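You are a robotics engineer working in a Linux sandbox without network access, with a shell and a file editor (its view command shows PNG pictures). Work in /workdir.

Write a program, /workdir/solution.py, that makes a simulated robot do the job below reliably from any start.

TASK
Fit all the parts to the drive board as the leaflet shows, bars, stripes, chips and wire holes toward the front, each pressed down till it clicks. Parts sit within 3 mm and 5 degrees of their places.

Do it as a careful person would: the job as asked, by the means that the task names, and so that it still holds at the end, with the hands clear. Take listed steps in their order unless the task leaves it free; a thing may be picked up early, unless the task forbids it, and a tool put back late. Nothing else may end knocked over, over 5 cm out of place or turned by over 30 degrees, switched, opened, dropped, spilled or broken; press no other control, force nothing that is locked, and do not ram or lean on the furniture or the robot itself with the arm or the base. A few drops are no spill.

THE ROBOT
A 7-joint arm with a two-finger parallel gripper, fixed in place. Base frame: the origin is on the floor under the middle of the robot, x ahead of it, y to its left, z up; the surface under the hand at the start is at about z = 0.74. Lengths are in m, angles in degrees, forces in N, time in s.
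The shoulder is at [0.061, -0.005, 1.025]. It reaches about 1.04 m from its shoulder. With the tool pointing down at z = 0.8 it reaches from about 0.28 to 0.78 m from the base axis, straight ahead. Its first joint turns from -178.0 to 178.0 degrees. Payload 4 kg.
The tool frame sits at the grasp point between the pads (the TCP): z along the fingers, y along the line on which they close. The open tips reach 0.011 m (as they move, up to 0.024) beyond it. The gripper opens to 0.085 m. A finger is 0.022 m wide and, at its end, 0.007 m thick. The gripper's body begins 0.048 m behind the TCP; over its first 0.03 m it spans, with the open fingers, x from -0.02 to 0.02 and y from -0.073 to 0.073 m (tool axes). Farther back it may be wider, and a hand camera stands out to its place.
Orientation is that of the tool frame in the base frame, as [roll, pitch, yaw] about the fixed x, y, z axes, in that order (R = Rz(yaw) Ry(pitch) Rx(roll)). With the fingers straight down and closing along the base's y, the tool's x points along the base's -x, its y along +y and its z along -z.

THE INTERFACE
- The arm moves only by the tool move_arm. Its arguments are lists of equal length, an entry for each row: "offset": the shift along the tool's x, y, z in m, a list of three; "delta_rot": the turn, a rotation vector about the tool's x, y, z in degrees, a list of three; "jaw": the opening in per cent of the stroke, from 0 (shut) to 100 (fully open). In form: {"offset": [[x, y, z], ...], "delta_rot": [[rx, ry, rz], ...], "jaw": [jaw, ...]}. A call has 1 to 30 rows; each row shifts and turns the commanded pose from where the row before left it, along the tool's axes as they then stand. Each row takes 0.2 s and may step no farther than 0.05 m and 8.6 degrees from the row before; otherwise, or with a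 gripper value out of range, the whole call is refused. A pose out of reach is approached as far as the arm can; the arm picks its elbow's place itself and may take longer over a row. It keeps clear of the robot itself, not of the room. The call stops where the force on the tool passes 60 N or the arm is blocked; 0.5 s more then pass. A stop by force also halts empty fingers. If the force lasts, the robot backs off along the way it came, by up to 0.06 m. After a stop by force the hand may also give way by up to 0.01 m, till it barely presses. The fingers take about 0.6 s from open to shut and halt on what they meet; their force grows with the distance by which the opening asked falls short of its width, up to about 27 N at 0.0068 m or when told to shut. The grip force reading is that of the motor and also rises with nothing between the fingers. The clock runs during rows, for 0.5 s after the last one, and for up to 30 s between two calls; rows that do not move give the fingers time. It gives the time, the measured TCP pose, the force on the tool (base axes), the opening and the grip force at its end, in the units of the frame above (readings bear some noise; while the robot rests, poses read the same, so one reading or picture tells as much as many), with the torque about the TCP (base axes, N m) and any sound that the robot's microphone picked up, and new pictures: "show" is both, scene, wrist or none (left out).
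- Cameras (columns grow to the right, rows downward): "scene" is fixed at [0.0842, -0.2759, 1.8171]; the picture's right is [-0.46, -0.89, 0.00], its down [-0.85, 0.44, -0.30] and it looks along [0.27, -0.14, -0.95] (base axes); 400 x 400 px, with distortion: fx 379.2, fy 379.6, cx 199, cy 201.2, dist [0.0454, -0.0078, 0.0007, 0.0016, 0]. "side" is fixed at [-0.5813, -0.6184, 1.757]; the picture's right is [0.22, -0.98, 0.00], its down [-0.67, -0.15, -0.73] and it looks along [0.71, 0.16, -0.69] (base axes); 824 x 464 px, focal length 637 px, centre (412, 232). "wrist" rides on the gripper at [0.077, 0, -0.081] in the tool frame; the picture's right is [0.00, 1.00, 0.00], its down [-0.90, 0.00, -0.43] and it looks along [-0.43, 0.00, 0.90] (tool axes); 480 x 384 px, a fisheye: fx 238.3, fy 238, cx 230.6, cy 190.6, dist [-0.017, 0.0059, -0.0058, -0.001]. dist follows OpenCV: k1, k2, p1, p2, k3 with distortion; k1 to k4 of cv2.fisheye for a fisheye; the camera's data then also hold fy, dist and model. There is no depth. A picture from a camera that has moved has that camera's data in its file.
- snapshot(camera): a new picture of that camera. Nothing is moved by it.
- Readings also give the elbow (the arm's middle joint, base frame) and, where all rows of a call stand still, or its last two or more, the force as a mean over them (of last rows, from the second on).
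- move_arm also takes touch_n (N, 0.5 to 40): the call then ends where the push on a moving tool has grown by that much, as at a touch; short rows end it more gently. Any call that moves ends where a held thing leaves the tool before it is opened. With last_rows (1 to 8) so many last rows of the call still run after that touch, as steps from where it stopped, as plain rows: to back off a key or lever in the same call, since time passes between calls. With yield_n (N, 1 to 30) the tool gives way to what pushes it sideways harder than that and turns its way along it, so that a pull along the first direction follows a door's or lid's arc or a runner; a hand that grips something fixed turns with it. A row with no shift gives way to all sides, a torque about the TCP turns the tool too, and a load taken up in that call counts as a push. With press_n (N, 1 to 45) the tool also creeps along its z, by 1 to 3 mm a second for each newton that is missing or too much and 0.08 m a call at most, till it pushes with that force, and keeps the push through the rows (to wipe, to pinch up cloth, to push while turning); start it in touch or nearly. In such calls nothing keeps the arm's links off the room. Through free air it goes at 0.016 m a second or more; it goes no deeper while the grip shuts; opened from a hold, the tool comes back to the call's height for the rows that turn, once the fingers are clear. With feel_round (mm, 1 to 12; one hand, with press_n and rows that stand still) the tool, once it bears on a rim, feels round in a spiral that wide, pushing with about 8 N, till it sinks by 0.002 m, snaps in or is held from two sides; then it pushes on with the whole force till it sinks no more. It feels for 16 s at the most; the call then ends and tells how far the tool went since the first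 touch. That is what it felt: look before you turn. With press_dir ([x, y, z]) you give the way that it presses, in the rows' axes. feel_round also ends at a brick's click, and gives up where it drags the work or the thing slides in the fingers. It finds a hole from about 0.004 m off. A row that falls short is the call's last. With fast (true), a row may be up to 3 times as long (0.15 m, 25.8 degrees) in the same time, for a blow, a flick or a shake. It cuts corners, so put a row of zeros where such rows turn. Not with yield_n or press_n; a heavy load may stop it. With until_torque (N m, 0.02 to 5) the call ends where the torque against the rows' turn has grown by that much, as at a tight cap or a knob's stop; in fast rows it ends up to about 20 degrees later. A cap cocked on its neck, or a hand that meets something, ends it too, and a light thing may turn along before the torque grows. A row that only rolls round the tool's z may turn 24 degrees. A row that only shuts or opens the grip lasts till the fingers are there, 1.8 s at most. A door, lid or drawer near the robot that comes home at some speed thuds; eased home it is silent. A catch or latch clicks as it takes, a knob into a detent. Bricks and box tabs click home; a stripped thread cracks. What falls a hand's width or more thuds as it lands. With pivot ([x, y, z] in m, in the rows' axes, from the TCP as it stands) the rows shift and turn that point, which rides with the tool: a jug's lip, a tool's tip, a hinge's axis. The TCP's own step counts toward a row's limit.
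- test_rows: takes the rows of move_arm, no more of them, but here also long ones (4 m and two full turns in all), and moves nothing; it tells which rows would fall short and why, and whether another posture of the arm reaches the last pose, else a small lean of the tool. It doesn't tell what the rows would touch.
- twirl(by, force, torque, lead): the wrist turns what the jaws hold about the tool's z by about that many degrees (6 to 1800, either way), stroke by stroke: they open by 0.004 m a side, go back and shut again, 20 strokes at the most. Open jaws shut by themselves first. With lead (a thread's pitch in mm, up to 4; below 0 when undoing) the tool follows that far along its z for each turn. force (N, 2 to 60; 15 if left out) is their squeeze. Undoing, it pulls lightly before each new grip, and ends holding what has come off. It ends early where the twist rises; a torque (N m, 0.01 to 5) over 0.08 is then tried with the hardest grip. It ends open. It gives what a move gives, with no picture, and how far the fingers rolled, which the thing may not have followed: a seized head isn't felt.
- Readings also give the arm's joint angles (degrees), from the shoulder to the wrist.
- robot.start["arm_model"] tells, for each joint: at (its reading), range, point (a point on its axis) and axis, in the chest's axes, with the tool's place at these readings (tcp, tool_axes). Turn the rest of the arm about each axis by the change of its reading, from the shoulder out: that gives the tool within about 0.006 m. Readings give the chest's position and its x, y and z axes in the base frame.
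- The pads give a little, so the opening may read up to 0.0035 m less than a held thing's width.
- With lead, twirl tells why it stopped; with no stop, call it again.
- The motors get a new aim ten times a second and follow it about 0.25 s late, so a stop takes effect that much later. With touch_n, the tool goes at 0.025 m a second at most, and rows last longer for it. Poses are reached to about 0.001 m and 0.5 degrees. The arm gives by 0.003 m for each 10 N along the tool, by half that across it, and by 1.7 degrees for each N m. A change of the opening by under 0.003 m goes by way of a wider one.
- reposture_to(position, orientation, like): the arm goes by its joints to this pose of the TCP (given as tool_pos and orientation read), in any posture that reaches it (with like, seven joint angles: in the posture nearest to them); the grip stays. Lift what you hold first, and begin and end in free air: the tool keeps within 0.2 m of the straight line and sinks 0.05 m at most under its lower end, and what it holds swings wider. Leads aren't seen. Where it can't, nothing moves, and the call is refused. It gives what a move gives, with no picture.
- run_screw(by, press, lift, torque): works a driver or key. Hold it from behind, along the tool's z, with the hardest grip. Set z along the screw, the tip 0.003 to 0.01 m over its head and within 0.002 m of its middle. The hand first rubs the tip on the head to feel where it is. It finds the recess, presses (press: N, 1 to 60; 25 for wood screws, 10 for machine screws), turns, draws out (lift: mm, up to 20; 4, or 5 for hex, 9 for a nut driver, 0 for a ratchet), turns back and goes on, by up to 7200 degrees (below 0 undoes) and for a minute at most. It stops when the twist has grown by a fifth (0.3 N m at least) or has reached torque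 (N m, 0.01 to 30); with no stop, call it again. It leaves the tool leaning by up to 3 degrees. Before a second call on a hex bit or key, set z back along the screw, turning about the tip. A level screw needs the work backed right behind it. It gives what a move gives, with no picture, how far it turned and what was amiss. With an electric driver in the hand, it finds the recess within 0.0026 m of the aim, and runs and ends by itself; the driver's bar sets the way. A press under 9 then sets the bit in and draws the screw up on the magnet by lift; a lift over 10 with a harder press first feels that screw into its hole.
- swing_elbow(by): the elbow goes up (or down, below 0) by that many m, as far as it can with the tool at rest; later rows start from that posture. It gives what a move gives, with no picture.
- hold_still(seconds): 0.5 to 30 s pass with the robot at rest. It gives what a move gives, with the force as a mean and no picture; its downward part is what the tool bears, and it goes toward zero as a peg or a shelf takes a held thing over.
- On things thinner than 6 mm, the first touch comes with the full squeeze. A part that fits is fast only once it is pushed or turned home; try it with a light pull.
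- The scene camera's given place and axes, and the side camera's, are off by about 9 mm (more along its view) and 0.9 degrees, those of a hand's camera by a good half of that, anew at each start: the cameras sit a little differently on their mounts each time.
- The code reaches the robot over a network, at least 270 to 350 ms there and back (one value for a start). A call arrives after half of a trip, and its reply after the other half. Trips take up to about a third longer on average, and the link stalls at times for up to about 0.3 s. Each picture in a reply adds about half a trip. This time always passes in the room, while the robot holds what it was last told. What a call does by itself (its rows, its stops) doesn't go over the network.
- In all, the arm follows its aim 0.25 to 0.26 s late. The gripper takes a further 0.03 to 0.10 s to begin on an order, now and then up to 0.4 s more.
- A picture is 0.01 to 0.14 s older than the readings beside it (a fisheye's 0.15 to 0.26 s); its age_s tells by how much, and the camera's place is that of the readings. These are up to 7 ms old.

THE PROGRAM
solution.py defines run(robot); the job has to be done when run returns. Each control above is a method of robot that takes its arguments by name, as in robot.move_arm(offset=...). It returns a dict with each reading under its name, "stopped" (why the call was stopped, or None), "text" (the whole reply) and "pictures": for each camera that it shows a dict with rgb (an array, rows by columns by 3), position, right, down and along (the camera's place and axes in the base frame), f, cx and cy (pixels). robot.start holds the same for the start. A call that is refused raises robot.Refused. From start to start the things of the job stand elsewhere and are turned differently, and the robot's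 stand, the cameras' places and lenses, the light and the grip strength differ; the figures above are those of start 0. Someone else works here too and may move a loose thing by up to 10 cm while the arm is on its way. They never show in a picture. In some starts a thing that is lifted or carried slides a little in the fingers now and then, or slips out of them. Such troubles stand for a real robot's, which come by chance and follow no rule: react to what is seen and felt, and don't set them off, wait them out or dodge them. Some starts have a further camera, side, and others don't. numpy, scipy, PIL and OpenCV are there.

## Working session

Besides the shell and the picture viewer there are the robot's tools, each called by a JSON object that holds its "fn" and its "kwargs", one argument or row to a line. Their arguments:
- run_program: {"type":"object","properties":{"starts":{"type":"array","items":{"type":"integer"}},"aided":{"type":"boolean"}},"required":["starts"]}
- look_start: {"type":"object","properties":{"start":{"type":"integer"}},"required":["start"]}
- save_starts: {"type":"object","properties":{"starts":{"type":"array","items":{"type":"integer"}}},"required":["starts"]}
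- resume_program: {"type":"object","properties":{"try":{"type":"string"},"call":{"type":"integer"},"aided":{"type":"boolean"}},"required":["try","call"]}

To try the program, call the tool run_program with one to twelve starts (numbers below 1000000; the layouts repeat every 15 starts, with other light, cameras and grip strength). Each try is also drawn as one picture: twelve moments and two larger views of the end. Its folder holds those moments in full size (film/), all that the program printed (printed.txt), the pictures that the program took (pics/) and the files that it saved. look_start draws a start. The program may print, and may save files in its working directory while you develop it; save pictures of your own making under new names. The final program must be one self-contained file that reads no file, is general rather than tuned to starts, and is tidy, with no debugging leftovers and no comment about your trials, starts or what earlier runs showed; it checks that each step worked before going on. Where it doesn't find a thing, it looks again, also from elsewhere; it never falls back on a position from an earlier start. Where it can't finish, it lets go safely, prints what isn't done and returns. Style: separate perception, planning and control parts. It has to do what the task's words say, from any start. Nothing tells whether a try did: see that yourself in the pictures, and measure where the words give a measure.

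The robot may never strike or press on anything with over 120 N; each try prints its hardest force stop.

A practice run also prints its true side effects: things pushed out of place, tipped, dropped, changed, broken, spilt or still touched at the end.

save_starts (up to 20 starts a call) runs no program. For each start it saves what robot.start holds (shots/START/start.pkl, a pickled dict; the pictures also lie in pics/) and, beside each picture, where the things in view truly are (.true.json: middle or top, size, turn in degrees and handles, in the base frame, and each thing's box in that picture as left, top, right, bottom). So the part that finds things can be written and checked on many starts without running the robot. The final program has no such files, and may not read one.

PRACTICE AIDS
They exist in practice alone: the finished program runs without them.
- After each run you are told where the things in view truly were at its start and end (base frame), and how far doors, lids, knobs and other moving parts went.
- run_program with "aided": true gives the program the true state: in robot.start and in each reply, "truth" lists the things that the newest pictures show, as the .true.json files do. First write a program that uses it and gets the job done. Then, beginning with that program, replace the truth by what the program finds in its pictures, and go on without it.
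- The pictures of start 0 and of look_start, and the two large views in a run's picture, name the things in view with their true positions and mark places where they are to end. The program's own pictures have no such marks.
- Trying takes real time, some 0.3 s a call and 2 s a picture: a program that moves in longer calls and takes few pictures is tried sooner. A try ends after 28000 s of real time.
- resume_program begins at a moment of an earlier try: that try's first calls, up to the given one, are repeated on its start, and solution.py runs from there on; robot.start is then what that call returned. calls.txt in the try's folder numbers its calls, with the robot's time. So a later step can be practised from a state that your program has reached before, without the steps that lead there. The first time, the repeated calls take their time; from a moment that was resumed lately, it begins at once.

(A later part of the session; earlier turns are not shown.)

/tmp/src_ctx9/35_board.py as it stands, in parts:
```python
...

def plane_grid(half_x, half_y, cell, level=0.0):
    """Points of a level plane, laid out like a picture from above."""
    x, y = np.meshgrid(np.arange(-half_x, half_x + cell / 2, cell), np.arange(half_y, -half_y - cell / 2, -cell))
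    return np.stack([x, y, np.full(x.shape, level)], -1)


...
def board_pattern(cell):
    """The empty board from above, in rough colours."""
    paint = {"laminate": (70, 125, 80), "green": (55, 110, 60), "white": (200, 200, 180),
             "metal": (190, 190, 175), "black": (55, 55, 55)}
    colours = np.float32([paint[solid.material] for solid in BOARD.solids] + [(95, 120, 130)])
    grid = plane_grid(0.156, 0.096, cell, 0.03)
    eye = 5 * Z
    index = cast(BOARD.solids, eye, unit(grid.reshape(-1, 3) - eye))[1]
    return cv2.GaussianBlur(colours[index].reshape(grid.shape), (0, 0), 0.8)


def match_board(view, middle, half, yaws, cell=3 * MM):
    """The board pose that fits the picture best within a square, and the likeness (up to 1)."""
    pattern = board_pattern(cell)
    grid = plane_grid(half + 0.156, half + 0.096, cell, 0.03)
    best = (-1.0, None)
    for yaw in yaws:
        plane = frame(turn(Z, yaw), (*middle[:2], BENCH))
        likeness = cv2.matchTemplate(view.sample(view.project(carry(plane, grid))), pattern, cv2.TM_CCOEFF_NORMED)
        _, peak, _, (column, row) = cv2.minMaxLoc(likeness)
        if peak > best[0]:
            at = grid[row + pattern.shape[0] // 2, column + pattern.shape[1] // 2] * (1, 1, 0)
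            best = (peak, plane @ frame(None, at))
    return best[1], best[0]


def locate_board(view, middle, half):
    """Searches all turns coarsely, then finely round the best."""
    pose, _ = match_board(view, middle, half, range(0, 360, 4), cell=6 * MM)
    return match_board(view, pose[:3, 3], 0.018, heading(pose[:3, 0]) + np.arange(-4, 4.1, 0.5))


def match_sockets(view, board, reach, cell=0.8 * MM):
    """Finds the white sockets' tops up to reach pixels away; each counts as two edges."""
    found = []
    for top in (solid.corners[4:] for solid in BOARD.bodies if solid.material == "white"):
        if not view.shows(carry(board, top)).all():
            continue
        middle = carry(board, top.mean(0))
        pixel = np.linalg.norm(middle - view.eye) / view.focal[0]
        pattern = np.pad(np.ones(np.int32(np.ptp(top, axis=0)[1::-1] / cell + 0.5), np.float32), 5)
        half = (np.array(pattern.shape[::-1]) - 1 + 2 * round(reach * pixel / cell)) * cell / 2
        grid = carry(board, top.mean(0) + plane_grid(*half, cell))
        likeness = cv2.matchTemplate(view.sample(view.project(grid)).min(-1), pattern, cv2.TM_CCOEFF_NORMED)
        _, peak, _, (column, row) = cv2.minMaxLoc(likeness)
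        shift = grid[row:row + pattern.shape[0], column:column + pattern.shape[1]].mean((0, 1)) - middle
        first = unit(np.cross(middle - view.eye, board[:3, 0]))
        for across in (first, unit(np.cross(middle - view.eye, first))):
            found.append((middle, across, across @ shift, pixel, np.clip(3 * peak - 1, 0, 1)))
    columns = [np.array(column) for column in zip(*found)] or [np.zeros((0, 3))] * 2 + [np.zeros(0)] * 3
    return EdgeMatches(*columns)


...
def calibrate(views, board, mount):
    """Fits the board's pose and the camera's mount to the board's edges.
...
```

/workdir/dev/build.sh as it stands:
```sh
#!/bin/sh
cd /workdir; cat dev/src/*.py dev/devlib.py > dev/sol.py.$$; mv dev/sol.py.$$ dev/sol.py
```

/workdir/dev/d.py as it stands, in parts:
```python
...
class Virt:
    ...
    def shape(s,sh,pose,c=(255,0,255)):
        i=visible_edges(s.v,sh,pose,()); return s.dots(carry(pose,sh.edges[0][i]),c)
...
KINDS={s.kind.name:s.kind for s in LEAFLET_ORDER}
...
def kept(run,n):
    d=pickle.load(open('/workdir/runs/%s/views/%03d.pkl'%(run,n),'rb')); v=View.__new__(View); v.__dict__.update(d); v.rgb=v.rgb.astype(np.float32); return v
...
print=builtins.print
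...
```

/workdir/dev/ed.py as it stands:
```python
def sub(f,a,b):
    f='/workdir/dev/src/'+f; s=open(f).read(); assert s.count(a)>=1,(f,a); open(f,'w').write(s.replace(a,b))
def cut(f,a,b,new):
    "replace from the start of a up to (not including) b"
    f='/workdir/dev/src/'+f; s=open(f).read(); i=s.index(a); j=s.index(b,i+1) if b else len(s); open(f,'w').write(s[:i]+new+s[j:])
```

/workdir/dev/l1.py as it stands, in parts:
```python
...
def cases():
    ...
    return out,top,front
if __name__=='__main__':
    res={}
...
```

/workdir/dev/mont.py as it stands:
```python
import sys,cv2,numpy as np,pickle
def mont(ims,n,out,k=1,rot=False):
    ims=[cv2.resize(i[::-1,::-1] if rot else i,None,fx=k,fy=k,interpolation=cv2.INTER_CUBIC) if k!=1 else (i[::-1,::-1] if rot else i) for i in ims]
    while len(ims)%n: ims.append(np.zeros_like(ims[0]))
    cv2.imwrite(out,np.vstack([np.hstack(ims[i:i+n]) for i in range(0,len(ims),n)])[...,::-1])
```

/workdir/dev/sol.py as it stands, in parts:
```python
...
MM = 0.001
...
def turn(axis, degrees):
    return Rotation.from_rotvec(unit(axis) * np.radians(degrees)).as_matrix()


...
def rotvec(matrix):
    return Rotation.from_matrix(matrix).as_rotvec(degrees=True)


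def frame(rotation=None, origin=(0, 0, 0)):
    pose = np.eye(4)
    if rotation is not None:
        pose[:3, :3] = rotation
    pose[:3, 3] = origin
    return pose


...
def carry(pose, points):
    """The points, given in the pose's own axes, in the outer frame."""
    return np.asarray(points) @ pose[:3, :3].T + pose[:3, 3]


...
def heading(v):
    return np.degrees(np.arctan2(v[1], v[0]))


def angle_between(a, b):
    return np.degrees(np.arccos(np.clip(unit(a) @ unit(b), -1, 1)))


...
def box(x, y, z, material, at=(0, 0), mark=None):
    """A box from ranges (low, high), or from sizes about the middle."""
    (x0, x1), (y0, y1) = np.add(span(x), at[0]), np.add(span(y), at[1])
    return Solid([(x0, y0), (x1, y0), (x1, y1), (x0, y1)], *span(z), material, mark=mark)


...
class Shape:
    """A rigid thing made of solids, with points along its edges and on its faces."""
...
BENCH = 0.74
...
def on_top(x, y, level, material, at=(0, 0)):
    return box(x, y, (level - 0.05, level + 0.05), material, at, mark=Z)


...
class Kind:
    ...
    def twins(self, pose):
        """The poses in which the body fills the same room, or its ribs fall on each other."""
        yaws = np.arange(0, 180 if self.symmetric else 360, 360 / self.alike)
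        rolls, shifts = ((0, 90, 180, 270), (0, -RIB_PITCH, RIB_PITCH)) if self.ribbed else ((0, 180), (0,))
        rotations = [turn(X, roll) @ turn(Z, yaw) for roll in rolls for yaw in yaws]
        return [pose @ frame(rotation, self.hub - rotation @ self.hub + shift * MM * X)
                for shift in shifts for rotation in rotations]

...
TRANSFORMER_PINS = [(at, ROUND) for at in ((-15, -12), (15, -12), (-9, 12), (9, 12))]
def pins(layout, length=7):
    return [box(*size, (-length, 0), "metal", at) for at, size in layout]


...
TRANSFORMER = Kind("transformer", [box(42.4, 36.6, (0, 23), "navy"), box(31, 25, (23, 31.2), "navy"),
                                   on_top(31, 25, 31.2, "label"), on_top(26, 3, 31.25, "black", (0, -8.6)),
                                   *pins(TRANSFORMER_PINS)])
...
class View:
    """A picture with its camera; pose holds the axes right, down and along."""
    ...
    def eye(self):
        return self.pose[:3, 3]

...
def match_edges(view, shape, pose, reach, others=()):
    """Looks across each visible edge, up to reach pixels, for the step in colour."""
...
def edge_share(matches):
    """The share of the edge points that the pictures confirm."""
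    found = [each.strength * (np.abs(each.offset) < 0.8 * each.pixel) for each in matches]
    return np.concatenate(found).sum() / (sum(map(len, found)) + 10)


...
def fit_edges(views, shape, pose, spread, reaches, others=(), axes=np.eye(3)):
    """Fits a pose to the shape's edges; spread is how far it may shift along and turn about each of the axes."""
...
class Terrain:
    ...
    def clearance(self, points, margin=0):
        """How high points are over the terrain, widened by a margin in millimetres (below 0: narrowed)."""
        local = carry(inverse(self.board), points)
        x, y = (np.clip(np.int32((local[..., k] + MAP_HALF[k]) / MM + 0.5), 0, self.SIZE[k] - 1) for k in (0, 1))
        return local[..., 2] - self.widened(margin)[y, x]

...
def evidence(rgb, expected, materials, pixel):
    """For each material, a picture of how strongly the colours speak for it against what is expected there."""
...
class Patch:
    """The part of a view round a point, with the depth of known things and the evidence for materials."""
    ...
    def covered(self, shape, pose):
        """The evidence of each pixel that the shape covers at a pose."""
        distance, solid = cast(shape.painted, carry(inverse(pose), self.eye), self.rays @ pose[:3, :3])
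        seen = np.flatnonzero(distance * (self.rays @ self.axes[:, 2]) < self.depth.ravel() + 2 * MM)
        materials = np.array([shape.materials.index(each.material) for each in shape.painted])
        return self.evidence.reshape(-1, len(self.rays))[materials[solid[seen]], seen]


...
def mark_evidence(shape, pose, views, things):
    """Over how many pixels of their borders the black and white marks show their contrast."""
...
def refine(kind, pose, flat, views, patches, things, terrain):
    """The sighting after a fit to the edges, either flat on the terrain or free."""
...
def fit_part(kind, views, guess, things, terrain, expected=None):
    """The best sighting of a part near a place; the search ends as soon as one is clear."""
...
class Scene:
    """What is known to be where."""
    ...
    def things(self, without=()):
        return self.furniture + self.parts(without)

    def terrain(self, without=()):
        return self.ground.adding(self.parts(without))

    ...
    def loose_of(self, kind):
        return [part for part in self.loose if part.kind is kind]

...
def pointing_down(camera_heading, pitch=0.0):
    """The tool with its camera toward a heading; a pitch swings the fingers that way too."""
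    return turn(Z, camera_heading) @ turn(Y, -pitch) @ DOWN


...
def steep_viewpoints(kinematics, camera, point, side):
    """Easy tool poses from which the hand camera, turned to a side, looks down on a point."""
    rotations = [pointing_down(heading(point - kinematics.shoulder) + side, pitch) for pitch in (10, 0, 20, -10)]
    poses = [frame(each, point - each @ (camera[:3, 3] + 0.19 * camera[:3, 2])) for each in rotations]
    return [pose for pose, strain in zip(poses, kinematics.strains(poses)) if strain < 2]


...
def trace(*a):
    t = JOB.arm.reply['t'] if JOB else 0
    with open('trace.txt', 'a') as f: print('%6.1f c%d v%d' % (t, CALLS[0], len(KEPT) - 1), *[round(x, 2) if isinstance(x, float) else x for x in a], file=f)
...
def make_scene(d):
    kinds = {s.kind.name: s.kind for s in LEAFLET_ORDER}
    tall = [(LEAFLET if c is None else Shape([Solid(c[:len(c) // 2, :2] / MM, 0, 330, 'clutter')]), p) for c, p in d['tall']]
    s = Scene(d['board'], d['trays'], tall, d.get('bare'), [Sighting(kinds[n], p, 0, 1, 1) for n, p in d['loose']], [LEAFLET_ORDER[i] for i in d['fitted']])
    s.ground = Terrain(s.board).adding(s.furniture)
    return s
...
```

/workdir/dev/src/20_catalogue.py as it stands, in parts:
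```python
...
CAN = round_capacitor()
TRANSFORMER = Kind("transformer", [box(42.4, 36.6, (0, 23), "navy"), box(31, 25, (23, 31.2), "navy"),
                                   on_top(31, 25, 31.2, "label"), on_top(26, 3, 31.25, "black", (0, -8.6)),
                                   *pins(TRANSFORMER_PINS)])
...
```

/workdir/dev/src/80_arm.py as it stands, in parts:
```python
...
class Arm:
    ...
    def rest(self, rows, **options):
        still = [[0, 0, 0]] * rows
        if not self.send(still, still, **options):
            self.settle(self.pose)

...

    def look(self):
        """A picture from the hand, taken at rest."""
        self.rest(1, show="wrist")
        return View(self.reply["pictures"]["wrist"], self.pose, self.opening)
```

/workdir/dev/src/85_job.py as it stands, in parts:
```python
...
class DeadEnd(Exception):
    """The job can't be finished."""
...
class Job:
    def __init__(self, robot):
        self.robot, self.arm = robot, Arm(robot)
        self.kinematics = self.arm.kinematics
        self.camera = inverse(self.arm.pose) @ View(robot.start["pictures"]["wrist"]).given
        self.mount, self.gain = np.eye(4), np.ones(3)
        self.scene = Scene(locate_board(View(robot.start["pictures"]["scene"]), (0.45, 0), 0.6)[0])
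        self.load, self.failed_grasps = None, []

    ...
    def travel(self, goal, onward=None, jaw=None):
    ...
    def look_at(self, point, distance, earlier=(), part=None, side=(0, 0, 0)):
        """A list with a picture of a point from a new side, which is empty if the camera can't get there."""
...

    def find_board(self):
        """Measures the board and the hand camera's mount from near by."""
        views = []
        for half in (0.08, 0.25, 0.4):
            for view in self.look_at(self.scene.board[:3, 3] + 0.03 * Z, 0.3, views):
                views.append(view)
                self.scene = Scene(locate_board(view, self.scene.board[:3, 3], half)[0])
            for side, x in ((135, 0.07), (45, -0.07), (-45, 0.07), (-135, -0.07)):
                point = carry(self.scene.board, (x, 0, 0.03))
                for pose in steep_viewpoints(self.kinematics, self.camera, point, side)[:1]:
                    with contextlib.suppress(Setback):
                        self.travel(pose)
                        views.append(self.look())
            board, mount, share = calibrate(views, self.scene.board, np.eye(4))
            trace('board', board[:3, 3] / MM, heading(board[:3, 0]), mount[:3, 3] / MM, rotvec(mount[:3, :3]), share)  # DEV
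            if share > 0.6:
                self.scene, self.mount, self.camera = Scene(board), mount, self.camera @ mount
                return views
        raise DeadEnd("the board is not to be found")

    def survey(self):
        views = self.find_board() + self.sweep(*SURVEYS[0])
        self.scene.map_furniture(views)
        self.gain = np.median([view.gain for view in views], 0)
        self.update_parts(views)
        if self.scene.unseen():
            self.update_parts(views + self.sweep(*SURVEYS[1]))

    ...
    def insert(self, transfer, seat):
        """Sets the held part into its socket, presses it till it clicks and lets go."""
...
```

```bash
cd /workdir && cat > /tmp/e2.py <<'EOF'
import sys; sys.path.insert(0,'dev')
from ed import *
cut('85_job.py','    def find_board(','    def survey(','''    def measure_board(self):
        """Measures the board and the hand camera's mount from near by; returns the views if that has worked."""
        views = self.look_at(self.scene.board[:3, 3] + 0.03 * Z, 0.3)
        if not views:
            return []
        self.scene = Scene(locate_board(views[0], self.scene.board[:3, 3], 0.08)[0])
        for side, x in ((135, 0.07), (45, -0.07), (-45, 0.07), (-135, -0.07)):
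            point = carry(self.scene.board, (x, 0, 0.03))
            for pose in steep_viewpoints(self.kinematics, self.camera, point, side)[:1]:
                with contextlib.suppress(Setback):
                    self.travel(pose)
                    views.append(self.look())
        board, mount, share = calibrate(views, self.scene.board, np.eye(4))
        trace('board', board[:3, 3] / MM, heading(board[:3, 0]), mount[:3, 3] / MM, rotvec(mount[:3, :3]), share)  # DEV
        if share < 0.6:
            return []
        self.scene, self.mount, self.camera = Scene(board), mount, self.camera @ mount
        return views

    def find_board(self):
        """Finds and measures the board; while no picture shows it well, the arm swings aside for new ones."""
        pictures = self.robot.start["pictures"]
        for bearing in (-70, 35, -80, 50, -20):
            board, likeness = spot_board(pictures)
            trace('spot', board[:2, 3] / MM, heading(board[:3, 0]), float(likeness))  # DEV
            self.scene = Scene(board)
            views = self.measure_board() if likeness > 0.62 else []
            if views:
                return views
            with contextlib.suppress(Setback):
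                self.travel(frame(pointing_down(bearing), turn(Z, bearing) @ (0.45, 0, BENCH + 0.33)))
            pictures = self.arm.pictures("both")
        raise DeadEnd("the board is not to be found")

''')
sub('85_job.py','''        self.scene = Scene(locate_board(View(robot.start["pictures"]["scene"]), (0.45, 0), 0.6)[0])
        self.load, self.failed_grasps = None, []''','''        self.scene, self.load, self.failed_grasps = None, None, []''')
sub('80_arm.py','''    def look(self):
        """A picture from the hand, taken at rest."""
        self.rest(1, show="wrist")
        return View(self.reply["pictures"]["wrist"], self.pose, self.opening)''','''    def pictures(self, cameras):
        """New pictures, taken at rest."""
        self.rest(1, show=cameras)
        return self.reply["pictures"]

    def look(self):
        return View(self.pictures("wrist")["wrist"], self.pose, self.opening)''')
sub('35_board.py','''def match_sockets(''','''def spot_board(pictures):
    """The board's rough pose in the picture that shows it best, and the likeness."""
    sightings = [locate_board(View(pictures[camera]), (0.45, 0), 0.6) for camera in ("scene", "wrist")]
    return max(sightings, key=lambda sighting: sighting[1])


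def match_sockets(''')
sub('35_board.py','''=====


def plane_grid''','''=====

PATTERN_HALF = np.array([0.156, 0.096])


def plane_grid''')
sub('35_board.py','plane_grid(0.156, 0.096, cell, 0.03)','plane_grid(*PATTERN_HALF, cell, 0.03)')
sub('35_board.py','plane_grid(half + 0.156, half + 0.096, cell, 0.03)','plane_grid(*(half + PATTERN_HALF), cell, 0.03)')
EOF
python3 /tmp/e2.py && sh dev/build.sh && cd dev && cat v2.py; grep -n "v19[0-9]\|v20[0-9]" ../runs/018_start16/trace.txt | cut -c1-190 | head -70
```

```text
from d import *
# crops round a named loose/held part with overlay of the state's pose
run=sys.argv[1]; name=sys.argv[2]; half=float(sys.argv[3])*MM; ns=eval(sys.argv[4]); over=len(sys.argv)>5
ims=[]
for n in ns:
    v=kept(run,n); sc=v.scene
    if sc['load'] and sc['load'][0].startswith(name): k,p=KINDS[sc['load'][0]],v.tool@sc['load'][1]
    else:
        c=[(KINDS[a],b) for a,b in sc['loose'] if a.startswith(name)]
        if not c: continue
        k,p=min(c,key=lambda e:np.linalg.norm(v.project(e[1][:3,3])-v.centre))
    w=Virt(v,carry(p,k.shape.middle),half,256).text('v%d'%n)
    if over: w.shape(k.shape,p)
    ims.append(w.im)
mont(ims,5,'/workdir/v/a.png'); print(len(ims))
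422:2134.8 c1159 v190 see transformer 3 at [-293. -197.   19.] tilt 0 flat col 0.67 edge 0.64 top 34265 front 96 moved [-0.   0.   0.1][-0.   0.   0.1]
423:2141.7 c1163 v190 grasp False [ 0.6 -0.6 -0. ][-0.1 -0.   0.1] [-0.3  1.   0.7]
424:2143.4 c1164 v190 closed 44.1 42.0 [-0.1  0.1  0.1] 42.5
425:2146.2 c1166 v190 lifted 44.1 [ 0.1 -0.2 -1.7] []
426:2155.4 c1171 v191 held0 0.62 [-0.4 -0.2 -0.8][-0.1 -1.  -0.1]
427:2155.4 c1171 v191 held 0.62 [-0.4 -0.2 -0.8][-0.1 -1.  -0.1]
428:2155.4 c1171 v191 board seen [-0.4 -0.2 -0. ][-0.1 -0.1  0.2]
429:2161.7 c1174 v191 down True [-0.2 -0.1  8.6][ 0.   0.5 -0.2] [ 0.8  0.1 -1.7] False
430:2179.1 c1175 v191 pressed  [ 2.4 -1.   8.8] [-1.6 -0.7  5.9] False ['the tool went since the first touch: [0.0023, -0.0006, 0.0002]']
431:2190.2 c1185 v192 held0 0.66 [ 0.1 -0.2 -0.4][-0.1 -0.4 -0.2]
432:2190.2 c1185 v192 held 0.66 [ 0.1 -0.2 -0.4][-0.1 -0.4 -0.2]
433:2190.2 c1185 v192 board seen [-0.3 -0.3 -0.2][-0. -0.  0.]
434:2196.2 c1188 v192 down True [-0.4 -0.   9.3][-0.1 -0.1  0.1] [-0.3 -0.3 -1.4] False
435:2213.7 c1189 v192 pressed  [-0.5  0.3  9.3] [-1.   0.   6.1] False ['the tool went since the first touch: [-0.0003, 0.0005, 0.0002]']
436:2224.7 c1199 v193 held0 0.64 [-0.  -0.1 -0.3][-0.  -0.2 -0.1]
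437:2224.7 c1199 v193 held 0.64 [-0.  -0.1 -0.3][-0.  -0.2 -0.1]
438:2224.7 c1199 v193 board seen [ 0.2 -0.7  0.2][-0.  -0.1 -0.1]
439:2230.6 c1202 v193 down True [-0.4  0.4  9.5][-0.1  0.2 -0. ] [-0.3  0.2 -2.5] False
440:2238.8 c1203 v193 pressed 3: it sank and bears again, or is h [-2.4  0.6  9.6] [-1.2  0.8  6.3] False ['the tool went since the first touch: [-0.0021, 0.0005, 0.0006]']
441:2241.3 c1205 v193 >> Setback: the transformer does not go into its socket.
442:2252.7 c1211 v193 put True [0.3 0.2 2.2] [-0.2 -0.4 -0.9]
443:2263.7 c1219 v194 see transformer 1 at [-294. -195.   23.] tilt 1 col 0.64 edge 0.84 top 15286 front 81 moved [1.5 0.2 2.1][ 0.8  0.1 -0.5]
444:2269.5 c1223 v195 see transformer 2 at [-294. -194.   20.] tilt 0 flat col 0.73 edge 0.61 top 23795 front 954 moved [ 0.4 -0.4 -3.6][-0.8 -0.1 -0.8]
445:2269.5 c1223 v195 plan transformer x w42 lean -0>-0 gaps 6.0 6.0 cost 0.7 FINAL
446:2276.9 c1228 v196 see transformer 3 at [-294. -195.   20.] tilt 0 flat col 0.72 edge 0.64 top 33897 front 23 moved [-0.1  0.   0.2][   0.     0.  -179.9]
447:2276.9 c1228 v196 >> Setback: the transformer lies otherwise than it seemed.
448:2284.3 c1233 v197 see transformer 1 at [-294. -195.   23.] tilt 1 col 0.66 edge 0.84 top 15601 front 31 moved [-0.2  0.3  3.6][  -0.2    1.  -179.3]
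449:2290.1 c1237 v198 see transformer 2 at [-294. -194.   20.] tilt 0 flat col 0.74 edge 0.61 top 23875 front 792 moved [ 0.4 -0.3 -3.7][-0.6 -0.1 -0.9]
450:2290.1 c1237 v198 plan transformer x w42 lean -0>-0 gaps 6.0 6.0 cost 0.7 FINAL
451:2297.6 c1242 v199 see transformer 3 at [-294. -194.   20.] tilt 0 flat col 0.74 edge 0.67 top 34685 front 902 moved [-0.   0.1  0.2][   0.     0.  -179.4]
452:2297.6 c1242 v199 >> Setback: the transformer lies otherwise than it seemed.
453:2304.7 c1247 v200 see transformer 1 at [-294. -194.   19.] tilt 0 flat col 0.64 edge 0.55 top 14845 front 407 moved [ 0.3 -0.6 -0.5][   0.     0.  -179.9]
454:2311.1 c1251 v201 see transformer 2 at [-294. -194.   19.] tilt 0 flat col 0.75 edge 0.60 top 24269 front 44 moved [-0.1  0.6  0.2][-0.   0.  -0.5]
455:2317.9 c1255 v202 see transformer 3 at [-294. -194.   20.] tilt 0 flat col 0.76 edge 0.61 top 34948 front 1181 moved [-0.3 -0.2  0.3][  -0.    -0.  -179.3]
456:2317.9 c1255 v202 plan transformer x w42 lean 0>-0 gaps 6.0 6.0 cost 0.7 FINAL
457:2325.7 c1260 v203 see transformer 4 at [-294. -195.   20.] tilt 0 flat col 0.74 edge 0.67 top 44564 front 1318 moved [-0.1 -0.  -0. ][ 0. -0. -0.]
458:2333.2 c1264 v203 grasp False [ 0.1 -0.2  0.1][0.1 0.  0.1] [-0.2  0.1 -0.4]
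459:2334.8 c1265 v203 closed 44.1 42.0 [-0.5  0.3  2.1] 42.6
460:2337.7 c1267 v203 lifted 44.1 [-0.   0.1 -1.8] []
461:2345.5 c1272 v204 held0 0.61 [ 0.1 -0.6 -0.5][-0.1  0.3  0.1]
462:2345.5 c1272 v204 held 0.61 [ 0.1 -0.6 -0.5][-0.1  0.3  0.1]
463:2345.5 c1272 v204 board seen [-0.   0.   0.2][-0.1 -0.1  0.2]
464:2352.0 c1275 v204 down True [ 0.  -0.3  7.1][ 0.   0.2 -0.1] [ 1.   0.2 -1.8] False
465:2361.5 c1276 v204 sound heard: snap
466:2361.5 c1276 v204 pressed 3: it sank and bears again, or is h [-0.3 -0.3  1.6] [0.3 0.4 5.5] True ['the tool went since the first touch: [-0.0003, 0.0, -0.005]', 'heard: snap']
467:2366.4 c1279 v204 left [-0.2  0.3  0.2] True
468:2367.5 c1280 v205 confirm at [-101.   51.   49.] tilt 1 col 0.51 edge 0.77 top 11367 front 211 moved [ 0.5 -1.3  3.5][ 1.2  0.2 -0.2]
469:2367.5 c1280 v205 ===== end
```

```bash
cd /workdir/dev && OMP_NUM_THREADS=1 python3 l1.py 2>&1 | tail -70 | cut -c1-150
```

```text
film capacitor 18
    top 445(29:15) 482(16:15) 483(25:15) 500(16:20) median 631
    top1 0(25:15) 0(16:20) 132(29:15) 140(17:16) median 195
fuse 26
    top 3909(20:72) 4105(20:54) 4117(29:63) 4283(17:49) median 5140
    top1 660(20:72) 725(19:45) 946(16:96) 1065(17:40) median 1489
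3-way connector 9
    top 845(19:55) 1111(25:124) 1172(17:54) 1237(21:61) median 1261
    front 201(16:101) 202(29:69) 335(17:54) 344(19:55) median 346
    top1 -26(27:143) 124(29:69) 142(21:61) 159(20:77) median 229
    front1 0(19:55) 0(27:143) 0(20:77) 0(25:124) median 0
2-way connector 9
    top 645(22:77) 857(20:83) 1098(19:67) 1530(29:74) median 1630
    front 235(22:77) 270(20:83) 273(25:129) 337(29:74) median 346
    top1 -99(29:74) -58(19:67) 19(16:106) 67(20:83) median 169
    front1 0(25:129) 0(16:106) 0(29:74) 0(27:150) median 0
4-way connector 9
    top 1224(21:94) 1292(22:82) 1491(27:158) 1685(25:137) median 1708
    front 247(25:137) 251(22:82) 261(27:158) 289(16:113) median 376
    top1 -120(22:82) -83(16:113) 26(27:158) 160(19:74) median 161
    front1 0(16:113) 0(17:66) 0(20:89) 0(22:82) median 0
relay 26
    top 1537(27:180) 1779(20:118) 2057(19:80) 2068(27:165) median 2565
    front 335(20:118) 456(21:104) 552(21:99) 562(20:95) median 849
    top1 426(20:95) 451(27:180) 466(20:118) 533(21:111) median 776
    front1 33(20:118) 117(27:180) 121(27:170) 139(21:99) median 305
red card 9
    top 7566(27:190) 7990(19:105) 8481(29:110) 8799(16:135) median 8924
    front 281(29:110) 686(27:190) 691(20:124) 834(22:118) median 1702
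    top1 1146(22:118) 1152(20:124) 1180(27:190) 1494(19:105) median 1520
    front1 -192(29:110) -84(22:118) -73(25:159) -55(21:116) median -47
purple card 9
    top 9024(19:110) 9939(20:130) 10455(27:196) 11006(22:123) median 11884
    front 408(19:110) 1033(20:130) 1200(16:152) 1667(22:123) median 2408
    top1 1304(19:110) 1353(29:117) 1554(27:196) 1614(20:130) median 1657
    front1 -86(29:117) 17(19:110) 67(16:152) 81(27:196) median 122
ring inductor 9
    top 8782(29:127) 9365(21:140) 13430(16:157) 15555(22:129) median 17006
    top1 2538(21:140) 2642(29:127) 4425(20:135) 4557(22:129) median 4660
power module 9
    top 1045(27:207) 1350(19:120) 1421(20:140) 1446(29:132) median 1517
    front 496(27:207) 1233(19:120) 1293(21:146) 1293(20:140) median 1320
    top1 397(20:140) 462(27:207) 529(19:120) 603(29:132) median 647
    front1 201(27:207) 370(20:140) 476(19:120) 579(21:146) median 589
heat sink 9
    top 662(27:228) 4088(17:133) 8740(20:145) 9697(21:155) median 10796
    top1 -978(17:133) -467(27:228) 3664(21:155) 3749(25:181) median 3870
round capacitor 18
    top 1722(25:196) 7407(29:143) 7451(20:155) 8443(20:150) median 9694
    front 551(25:196) 748(20:150) 1208(19:135) 1224(29:148) median 2200
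    top1 256(25:196) 1811(29:143) 2265(29:148) 2501(20:150) median 3016
    front1 6(20:150) 27(25:196) 113(29:143) 144(19:130) median 333
transformer 9
    front 572(25:201) 1021(27:244) 1031(21:171) 1064(19:142) median 1240
    top1 5882(25:201) 6768(19:142) 6909(20:160) 7587(22:155) median 7880
    front1 -4(25:201) 427(20:160) 435(16:200) 455(29:153) median 482
```

```bash
cd /workdir/dev && OMP_NUM_THREADS=1 python3 v2.py 018_start16 transformer 34 '[188,189,190,194,195,196,197,198,199,200,201,202,203,204]' 2>&1 | tail -3
```

```text
14
```

View /workdir/v/a.png

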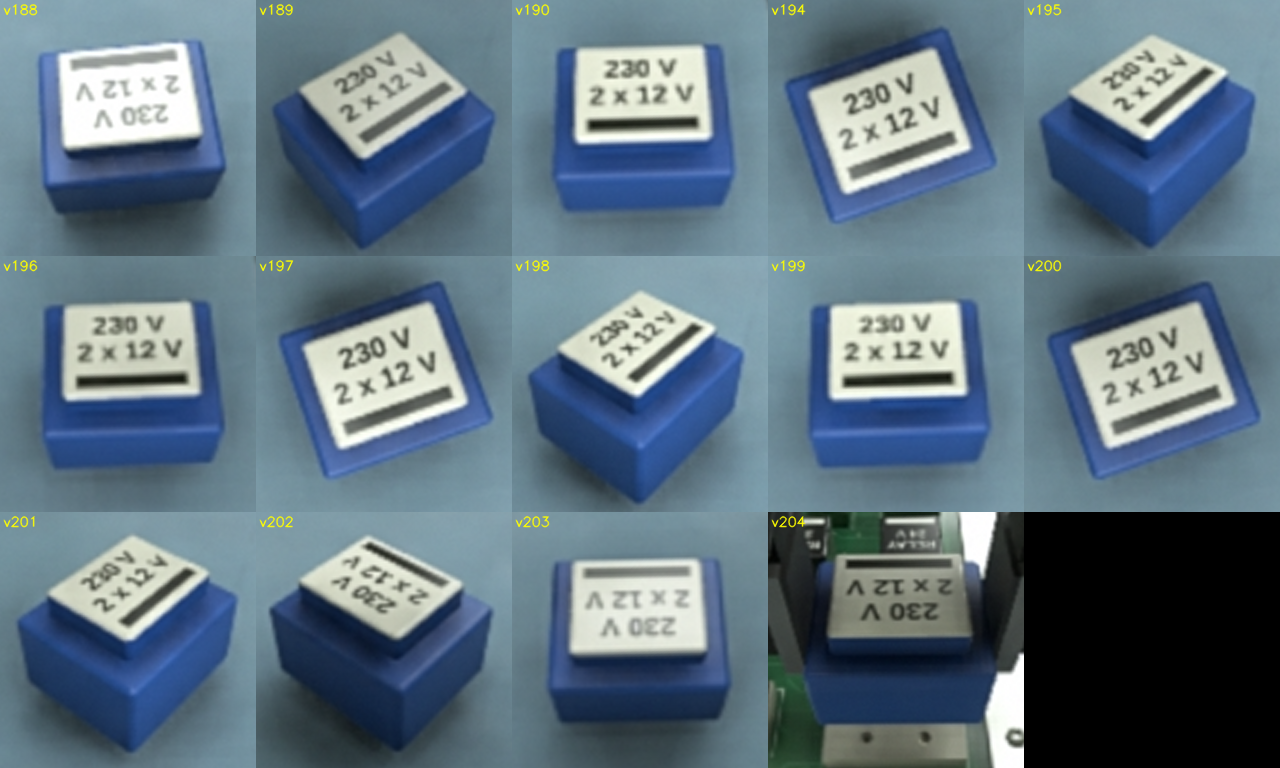

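```bash
cd /workdir/dev && cat > m1.py <<'EOF'
from d import *
from l1 import cases
from scipy.optimize import minimize
k=TRANSFORMER
for ns in ([188,189,190],[194,195,196],[197,198,199],[200,201,202,203]):
    V=[kept('018_start16',n) for n in ns]; sc=make_scene(V[-1].scene); part=sc.loose_of(k)[0]
    for c in range(1,len(V)+1):
        s=fit_part(k,V[:c],part.middle,sc.things(without=[part]),sc.terrain(without=[part]),part.pose)
        print(ns[c-1],'yaw %.0f z %.1f flat %d edge %.2f front %.0f'%(heading(s.pose[:3,0]),(s.pose[2,3]-BENCH)/MM,s.flat,s.edges,s.sure_of_front))
C=[]
for run,name,ns in cases():
    if name!='transformer': continue
    V=[kept(run,n) for n in ns]; sc=make_scene(V[-1].scene); part=sc.loose_of(k)[0]; C.append((V,part.pose,sc.things(without=[part]),sc.terrain(without=[part])))
def model(p):
    a,b,h,c,d,t,bw,by=p
    return Shape([box(a,b,(0,h),"navy"),box(c,d,(h,t),"navy"),on_top(c,d,t,"label"),on_top(bw,3,t+.05,"black",(0,by)),*pins(TRANSFORMER_PINS)],1.5)
def ev(p,show=False):
    sh=model(p); tot=[]
    for V,pose,th,te in C:
        q,f=fit_edges(V,sh,pose,(0.003,)*3+(0.1,)*3,(3.5,2.5,2,1.5),th)
        tot.append(sum(np.sum(e.strength*np.exp(-(e.offset/e.pixel/0.7)**2)) for e in f)/sum(len(e.offset) for e in f))
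        if show: print('   %.2f share %.2f clear %.1f'%(tot[-1],edge_share(f),te.clearance(carry(q,sh.corners),-3).min()/MM))
    return np.mean(tot)
p=np.array([42.4,36.6,23,31,25,31.2,26,-8.6]); print(ev(p,True)); best=ev(p)
for step in (1,0.5,0.25):
    for rep in range(2):
        for i in range(len(p)):
            for s in (step,-step):
                q=p.copy(); q[i]+=s; e=ev(q)
                if e>best: p,best=q,e; break
    print(step,p,best)
ev(p,True)
EOF
OMP_NUM_THREADS=1 python3 m1.py 2>&1 | tail -50 | cut -c1-150
```

```text
188 yaw -180 z 7.1 flat 1 edge 0.61 front 510
189 yaw 180 z 7.5 flat 1 edge 0.71 front 1034
190 yaw 180 z 7.5 flat 1 edge 0.70 front 1665
194 yaw -167 z 11.0 flat 0 edge 0.94 front 556
195 yaw -168 z 7.6 flat 1 edge 0.68 front 1090
196 yaw -168 z 7.6 flat 1 edge 0.64 front 1638
197 yaw -167 z 11.1 flat 0 edge 0.94 front 588
198 yaw -168 z 7.6 flat 1 edge 0.66 front 1136
199 yaw -167 z 7.6 flat 1 edge 0.67 front 1552
200 yaw -168 z 7.2 flat 1 edge 0.54 front 645
201 yaw -168 z 7.6 flat 1 edge 0.68 front 1229
202 yaw -167 z 7.7 flat 1 edge 0.61 front 1759
203 yaw -167 z 7.6 flat 1 edge 0.67 front 2309
   0.51 share 0.66 clear 0.7
   0.53 share 0.63 clear 0.4
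   0.62 share 0.74 clear 0.3
   0.52 share 0.66 clear 0.3
   0.55 share 0.68 clear 0.6
   0.49 share 0.63 clear 0.5
   0.40 share 0.48 clear -0.1
   0.61 share 0.74 clear 0.5
   0.47 share 0.61 clear 0.5
0.5239835205279878
1 [43.4 37.6 23.  32.  26.  31.2 26.  -8.6] 0.5965287376567047
0.5 [43.4 37.1 23.  31.5 26.  31.2 26.  -9.1] 0.619449682336539
0.25 [43.15 37.1  23.25 31.75 25.75 31.2  26.   -9.1 ] 0.6310486066842038
   0.65 share 0.77 clear 0.5
   0.61 share 0.74 clear 0.4
   0.72 share 0.81 clear 0.1
   0.67 share 0.84 clear 0.2
   0.64 share 0.76 clear 0.4
   0.59 share 0.76 clear 0.4
   0.50 share 0.64 clear 0.5
   0.68 share 0.84 clear 0.3
   0.61 share 0.75 clear 0.3
```

```bash
cd /workdir && cat runs/018_*/trace.txt | awk '$4=="closed"{d[$6]+=$5-$6; n[$6]++} END{for(k in d) printf "%s %.1f n=%d\n",k,d[k]/n[k],n[k]}' | sort -n | tr '\n' ';'; echo; grep -n "v22[0-9]\|v23[0-2]" runs/018_start27/trace.txt | cut -c1-190 | head -40; cd dev;  OMP_NUM_THREADS=1 python3 v2.py 018_start27 heat 34 '[222,223,224,225,226,227,228,229,230,231]' o 2>&1 | tail -3
```

```text
2.0 -0.4 n=18;11.0 1.5 n=9;15.0 0.0 n=37;17.0 -0.1 n=1;22.0 0.0 n=36;23.0 1.5 n=1;24.0 0.5 n=25;25.0 -0.1 n=8;28.0 0.7 n=49;29.0 -0.2 n=6;31.0 0.6 n=1;32.0 0.0 n=30;34.0 -11.5 n=1;35.0 0.8 n=2;36.0 0.1 n=1;37.0 1.0 n=4;41.0 -0.1 n=7;42.0 1.7 n=8;
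572:2941.4 c1624 v221 parts 4 of 4 sought ['heat sink']
573:2941.4 c1624 v221 >> Setback: the heat sink is not where it was.
574:2950.1 c1628 v222 see heat sink 1 at [ 78. 119.  14.] tilt 0 flat col 0.96 edge 0.68 top 1856 front inf moved [ 0.5  0.7 -0.8][-0.   0.   0.1]
575:2957.7 c1632 v223 see heat sink 2 at [ 79. 118.  15.] tilt 0 flat col 0.85 edge 0.62 top 502 front inf moved [-0.1 -0.7  1. ][ 0. -0. -0.]
576:2957.7 c1632 v223 plan heat sink x w41 lean 0>0 gaps 6.0 6.0 cost 0.7 FINAL
577:2964.7 c1637 v224 see heat sink 3 at [ 79. 118.  15.] tilt 0 flat col 0.96 edge 0.55 top 1614 front inf moved [-0.2 -0.   0. ][-0.   0.  -0.1]
578:2976.2 c1641 v224 grasp False [-0.7 -0.2  0. ][ 0.3  0.1 -0.4] [ 0.2 -0.8 -0.5]
579:2977.8 c1642 v224 closed 41.1 41.0 [-0.1 -0.1 -0.1] 34.4
580:2980.7 c1644 v224 lifted 41.1 [-0.3 -0.1 -0.3] []
581:2986.9 c1649 v225 held0 0.43 [ 0.5 -0.5  0. ][-0.4  0.1 -0.1]
582:2986.9 c1649 v225 held 0.43 [ 0.5 -0.5  0. ][-0.4  0.1 -0.1]
583:2986.9 c1649 v225 board seen [0.1 0.2 0.1][ 0.1 -0.1  0.1]
584:2994.0 c1652 v225 down True [0.2 0.8 6.3][ 0.1  0.3 -0.1] [ 0.3 -0.2 -0.2] False
585:3011.5 c1653 v225 pressed  [ 0.6 -3.2  6.3] [-0.2 -0.   7.7] False ['the tool went since the first touch: [0.0006, -0.0042, 0.0]']
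586:3025.0 c1665 v226 held0 0.46 [-0.2 -0.6 -0. ][-0.1 -0.1 -0.3]
587:3025.0 c1665 v226 held 0.46 [-0.2 -0.6 -0. ][-0.1 -0.1 -0.3]
588:3025.0 c1665 v226 board seen [ 0.1 -0.1  0.3][ 0.1 -0.   0. ]
589:3031.9 c1668 v226 down True [-0.7 -0.6  6.3][0.1 0.2 0. ] [-1.  -1.   0.6] False
590:3049.4 c1669 v226 pressed  [-7.3  2.5  6. ] [-0.2 -0.1  7.7] False ['the tool went since the first touch: [-0.0051, 0.003, 0.0]']
591:3063.2 c1681 v227 held0 0.47 [-0.6 -0.1  0.2][-0.   0.  -0.1]
592:3063.2 c1681 v227 held 0.47 [-0.6 -0.1  0.2][-0.   0.  -0.1]
593:3063.2 c1681 v227 board seen [-0.2 -0.1  0.3][0.1 0.  0. ]
594:3070.4 c1684 v227 down True [0.6 0.2 6.3][-0.1  0.4 -0.1] [-1.1 -0.7  0. ] False
595:3087.9 c1685 v227 pressed  [1.8 6.9 6.1] [-0.5 -0.2  7.6] False ['the tool went since the first touch: [0.0014, 0.0067, 0.0]']
596:3095.0 c1691 v227 >> Setback: the heat sink does not go into its socket.
597:3106.1 c1697 v227 put True [1.5 0.9 1.4] [-0.4 -0.5  1.1]
598:3116.7 c1705 v228 see heat sink 1 at [-317. -259.   14.] tilt 0 flat col 1.09 edge 0.51 top 634 front inf moved [-0.7  0.1 -1.4][-0.1  0.1  0.2]
599:3124.4 c1709 v229 see heat sink 2 at [-317. -259.   15.] tilt 90 flat col 0.92 edge 0.61 top 766 front inf moved [ 0.2 -0.1  0.8][44.2 78.4 -0. ]
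600:3124.4 c1709 v229 plan heat sink x w41 lean 60>-30 gaps 6.0 6.0 cost 2.6 FINAL
601:3137.7 c1715 v230 see heat sink 3 at [-317. -259.   15.] tilt 90 flat col 1.02 edge 0.64 top 570 front inf moved [ 0.2 -0.1  0. ][-0.   0.  -0.1]
602:3145.1 c1719 v230 grasp False [0.7 0.8 0. ][0.  0.  0.2] [0.2 0.  0.3]
603:3146.8 c1720 v230 closed 40.9 41.0 [0.2 0.  0.1] 34.9
604:3149.7 c1722 v230 lifted 40.9 [ 0.   0.1 -0.1] []
605:3161.8 c1728 v231 held0 0.60 [-0.5  1.1 -0.2][ 0.1 -0.4 -0.2]
606:3161.8 c1728 v231 held 0.60 [-0.5  1.1 -0.2][ 0.1 -0.4 -0.2]
607:3161.8 c1728 v231 board seen [-0.7  0.5 -0.4][0.1 0.1 0. ]
608:3169.7 c1731 v231 down True [1.  1.2 6.1][-0.1 -0.1 -0.2] [-0.4 -0.3  1. ] False
609:3172.3 c1732 v231 sound heard: snap
610:3172.3 c1732 v231 pressed 3: it sank and bears again, or is h [ 0.1 -0.2  0.2] [-1.9 -1.7  7.4] True ['the tool went since the first touch: [0.0, -0.0003, -0.0008]', 'heard: snap']
611:3178.0 c1735 v231 left [ 0.1 -0.1 -0.1] True
10
```

View /workdir/v/a.png

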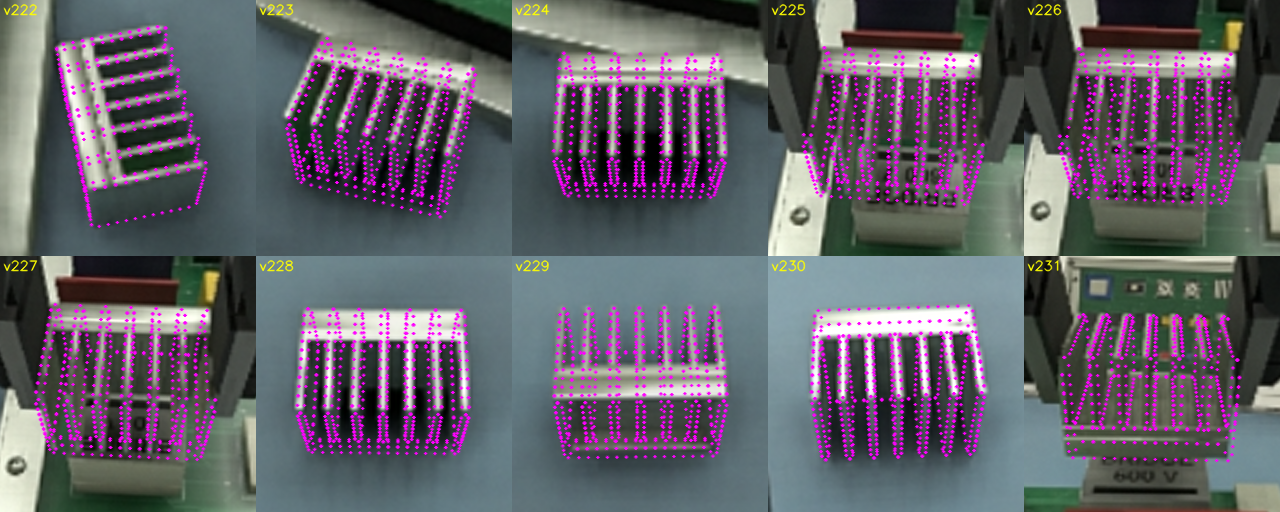

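```bash
cd /workdir && python3 - <<'EOF'
import sys; sys.path.insert(0,'dev')
from ed import *
sub('20_catalogue.py','''box(42.4, 36.6, (0, 23), "navy"), box(31, 25, (23, 31.2), "navy"),
                                   on_top(31, 25, 31.2, "label"), on_top(26, 3, 31.25, "black", (0, -8.6)),''','''box(43.4, 37.2, (0, 23.2), "navy"), box(31.7, 25.7, (23.2, 31.2), "navy"),
                                   on_top(31.7, 25.7, 31.2, "label"), on_top(26, 3, 31.25, "black", (0, -9)),''')
EOF
cd dev && cat > m2.py <<'EOF'
from d import *
from l1 import cases
k=KINDS['heat sink']
def go(run,ns):
    V=[kept(run,n) for n in ns]; sc=make_scene(V[-1].scene); part=sc.loose_of(k)[0]; out=[]
    for c in range(1,len(V)+1):
        s=fit_part(k,V[:c],part.middle,sc.things(without=[part]),sc.terrain(without=[part]),part.pose)
        out.append('%d: tilt %.0f col %.2f edge %.2f top %.0f'%(ns[c-1],angle_between(s.pose[:3,2],Z),s.colour,s.edges,s.sure_of_top))
    print(run[9:],' | '.join(out))
go('018_start27',[222,223,224])
for run,name,ns in cases():
    if name=='heat sink': go(run,ns)
EOF
OMP_NUM_THREADS=1 python3 m2.py 2>&1 | tail -50 | cut -c1-200
```

```text
27 222: tilt 0 col 0.98 edge 0.68 top 2055 | 223: tilt 0 col 0.91 edge 0.62 top 690 | 224: tilt 0 col 0.96 edge 0.55 top 1194
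16 168: tilt 0 col 1.17 edge 0.74 top 5853 | 169: tilt 0 col 1.12 edge 0.73 top 12899 | 170: tilt 0 col 1.19 edge 0.76 top 18930
17 133: tilt 90 col 1.17 edge 0.54 top 167 | 134: tilt 0 col 0.97 edge 0.46 top 629 | 135: tilt 90 col 0.82 edge 0.54 top 3088 | 136: tilt 90 col 0.79 edge 0.54 top 2965 | 137: tilt 90 col 0.80 edge 0
19 125: tilt 13 col 0.84 edge 0.69 top 6029 | 126: tilt 14 col 0.87 edge 0.69 top 10762 | 127: tilt 14 col 0.89 edge 0.72 top 14966
20 145: tilt 0 col 1.05 edge 0.78 top 4523 | 146: tilt 0 col 0.98 edge 0.80 top 8761 | 147: tilt 0 col 1.01 edge 0.79 top 13857
21 155: tilt 11 col 0.52 edge 0.81 top 8656 | 156: tilt 11 col 0.45 edge 0.70 top 13287 | 157: tilt 12 col 0.48 edge 0.75 top 18545
22 139: tilt 0 col 1.10 edge 0.85 top 6483 | 140: tilt 0 col 1.00 edge 0.80 top 12139 | 141: tilt 0 col 1.02 edge 0.64 top 16460
25 181: tilt 0 col 1.21 edge 0.78 top 7624 | 182: tilt 0 col 0.98 edge 0.78 top 11922 | 183: tilt 0 col 0.98 edge 0.75 top 19691
27 228: tilt 0 col 1.20 edge 0.51 top 762 | 229: tilt 90 col 0.90 edge 0.61 top 616 | 230: tilt 90 col 0.98 edge 0.64 top 1363
29 138: tilt 0 col 1.05 edge 0.73 top 6536 | 139: tilt 0 col 0.91 edge 0.70 top 11626 | 140: tilt 0 col 1.01 edge 0.73 top 17366
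```

```bash
cd /workdir/dev && grep -n "contrasts" src/10_geometry.py | cut -c1-200; cat > m3.py <<'EOF'
from d import *
from l1 import cases
k=KINDS['heat sink']
def parts(pose,v,P,things):
    sh=k.shape; c=P.covered(sh,pose); e=match_edges(v,sh,pose,1.5,things)
    return np.array([c.sum(),4*np.sum((e.strength*np.exp(-(e.offset/e.pixel)**2)-0.35)*sh.spacing/e.pixel),6*mark_evidence(sh,pose,[v],things)])
def go(run,ns,lying):
    V=[kept(run,n) for n in ns]; sc=make_scene(V[-1].scene); part=sc.loose_of(k)[0]; th=sc.things(without=[part]); te=sc.terrain(without=[part])
    P=[Patch(v,part.middle,k.shape.radius+.015,th,k.shape.materials) for v in V]
    S=[refine(k,p,abs(part.pose[2,2])>.99 or abs(part.pose[2,2])<.1,V,P,th,te) for p in k.twins(part.pose)[:8:2]] if False else None
    T=[refine(k,p,abs(part.pose[2,2])>.99 or abs(part.pose[2,2])<.1,V,P,th,te) for p in k.twins(part.pose)[:4]]
    good=max((t for t in T if (abs(t.pose[2,2])<.5)==lying),key=lambda t:t.score); bad=max((t for t in T if (abs(t.pose[2,2])<.5)!=lying),key=lambda t:t.score)
    print(run[9:],lying,*['%d %s'%(n,(parts(good.pose,v,p,th)-parts(bad.pose,v,p,th)).round()) for n,v,p in zip(ns,V,P)])
    return V,P,good,bad
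if __name__=='__main__':
  V,P,g,b=go('018_start27',[222,223,224],True)
  ims=[]
  for v,p in zip(V,P):
    E=p.evidence.reshape(-1,p.size,p.size)
    ims+=[Virt(v,g.middle,k.shape.radius+.015,256).im]+[cv2.resize(np.uint8(np.clip(128+E[k.shape.materials.index(m)]*30,0,255)),(256,256))[...,None].repeat(3,-1) for m in ('ribs','crest','mirror')]
  mont(ims,4,'/workdir/v/a.png')
  for run,name,ns in cases():
    if name=='heat sink': go(run,ns,run[9:] in ('17','27'))
EOF
OMP_NUM_THREADS=1 python3 m3.py 2>&1 | tail -50 | cut -c1-200
```

```text
171:        self.contrasts = np.array([solid.contrast for solid in solids])
27 True 222 [-1290.   341.  -202.] 223 [-514.  908.  241.] 224 [-1674.   830.    -4.]
16 False 168 [2432.  660.  662.] 169 [3483. 1619.  976.] 170 [3070. 1611. 1094.]
17 True 133 [-950.  639. -101.] 134 [-757.  462.  -68.] 135 [1414. 1460.  728.] 136 [-679.  259. -185.] 137 [314. 462.  18.] 138 [-138. 1261.  -64.]
19 False 125 [2279.  650.  714.] 126 [2021. 1377.  932.] 127 [2143.  929.  678.]
20 False 145 [1853. 1240.  870.] 146 [1894.  865.  764.] 147 [2622. 1915.  912.]
21 False 155 [2368. 1218.  846.] 156 [ 2032.  1687. -1188.] 157 [2737. 1260. 1060.]
22 False 139 [3356. 1143.  983.] 140 [3565. 1345. 1023.] 141 [3139. 1055.  -22.]
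25 False 181 [4957. 1786. 1161.] 182 [ 966. 1694.  324.] 183 [5296. 1601. 1162.]
27 True 228 [-624.  448. -408.] 229 [-306. 1426.  828.] 230 [188. 950.  88.]
29 False 138 [2302. 2519. 1404.] 139 [3062.  776.  847.] 140 [3261. 1521. 1053.]
```

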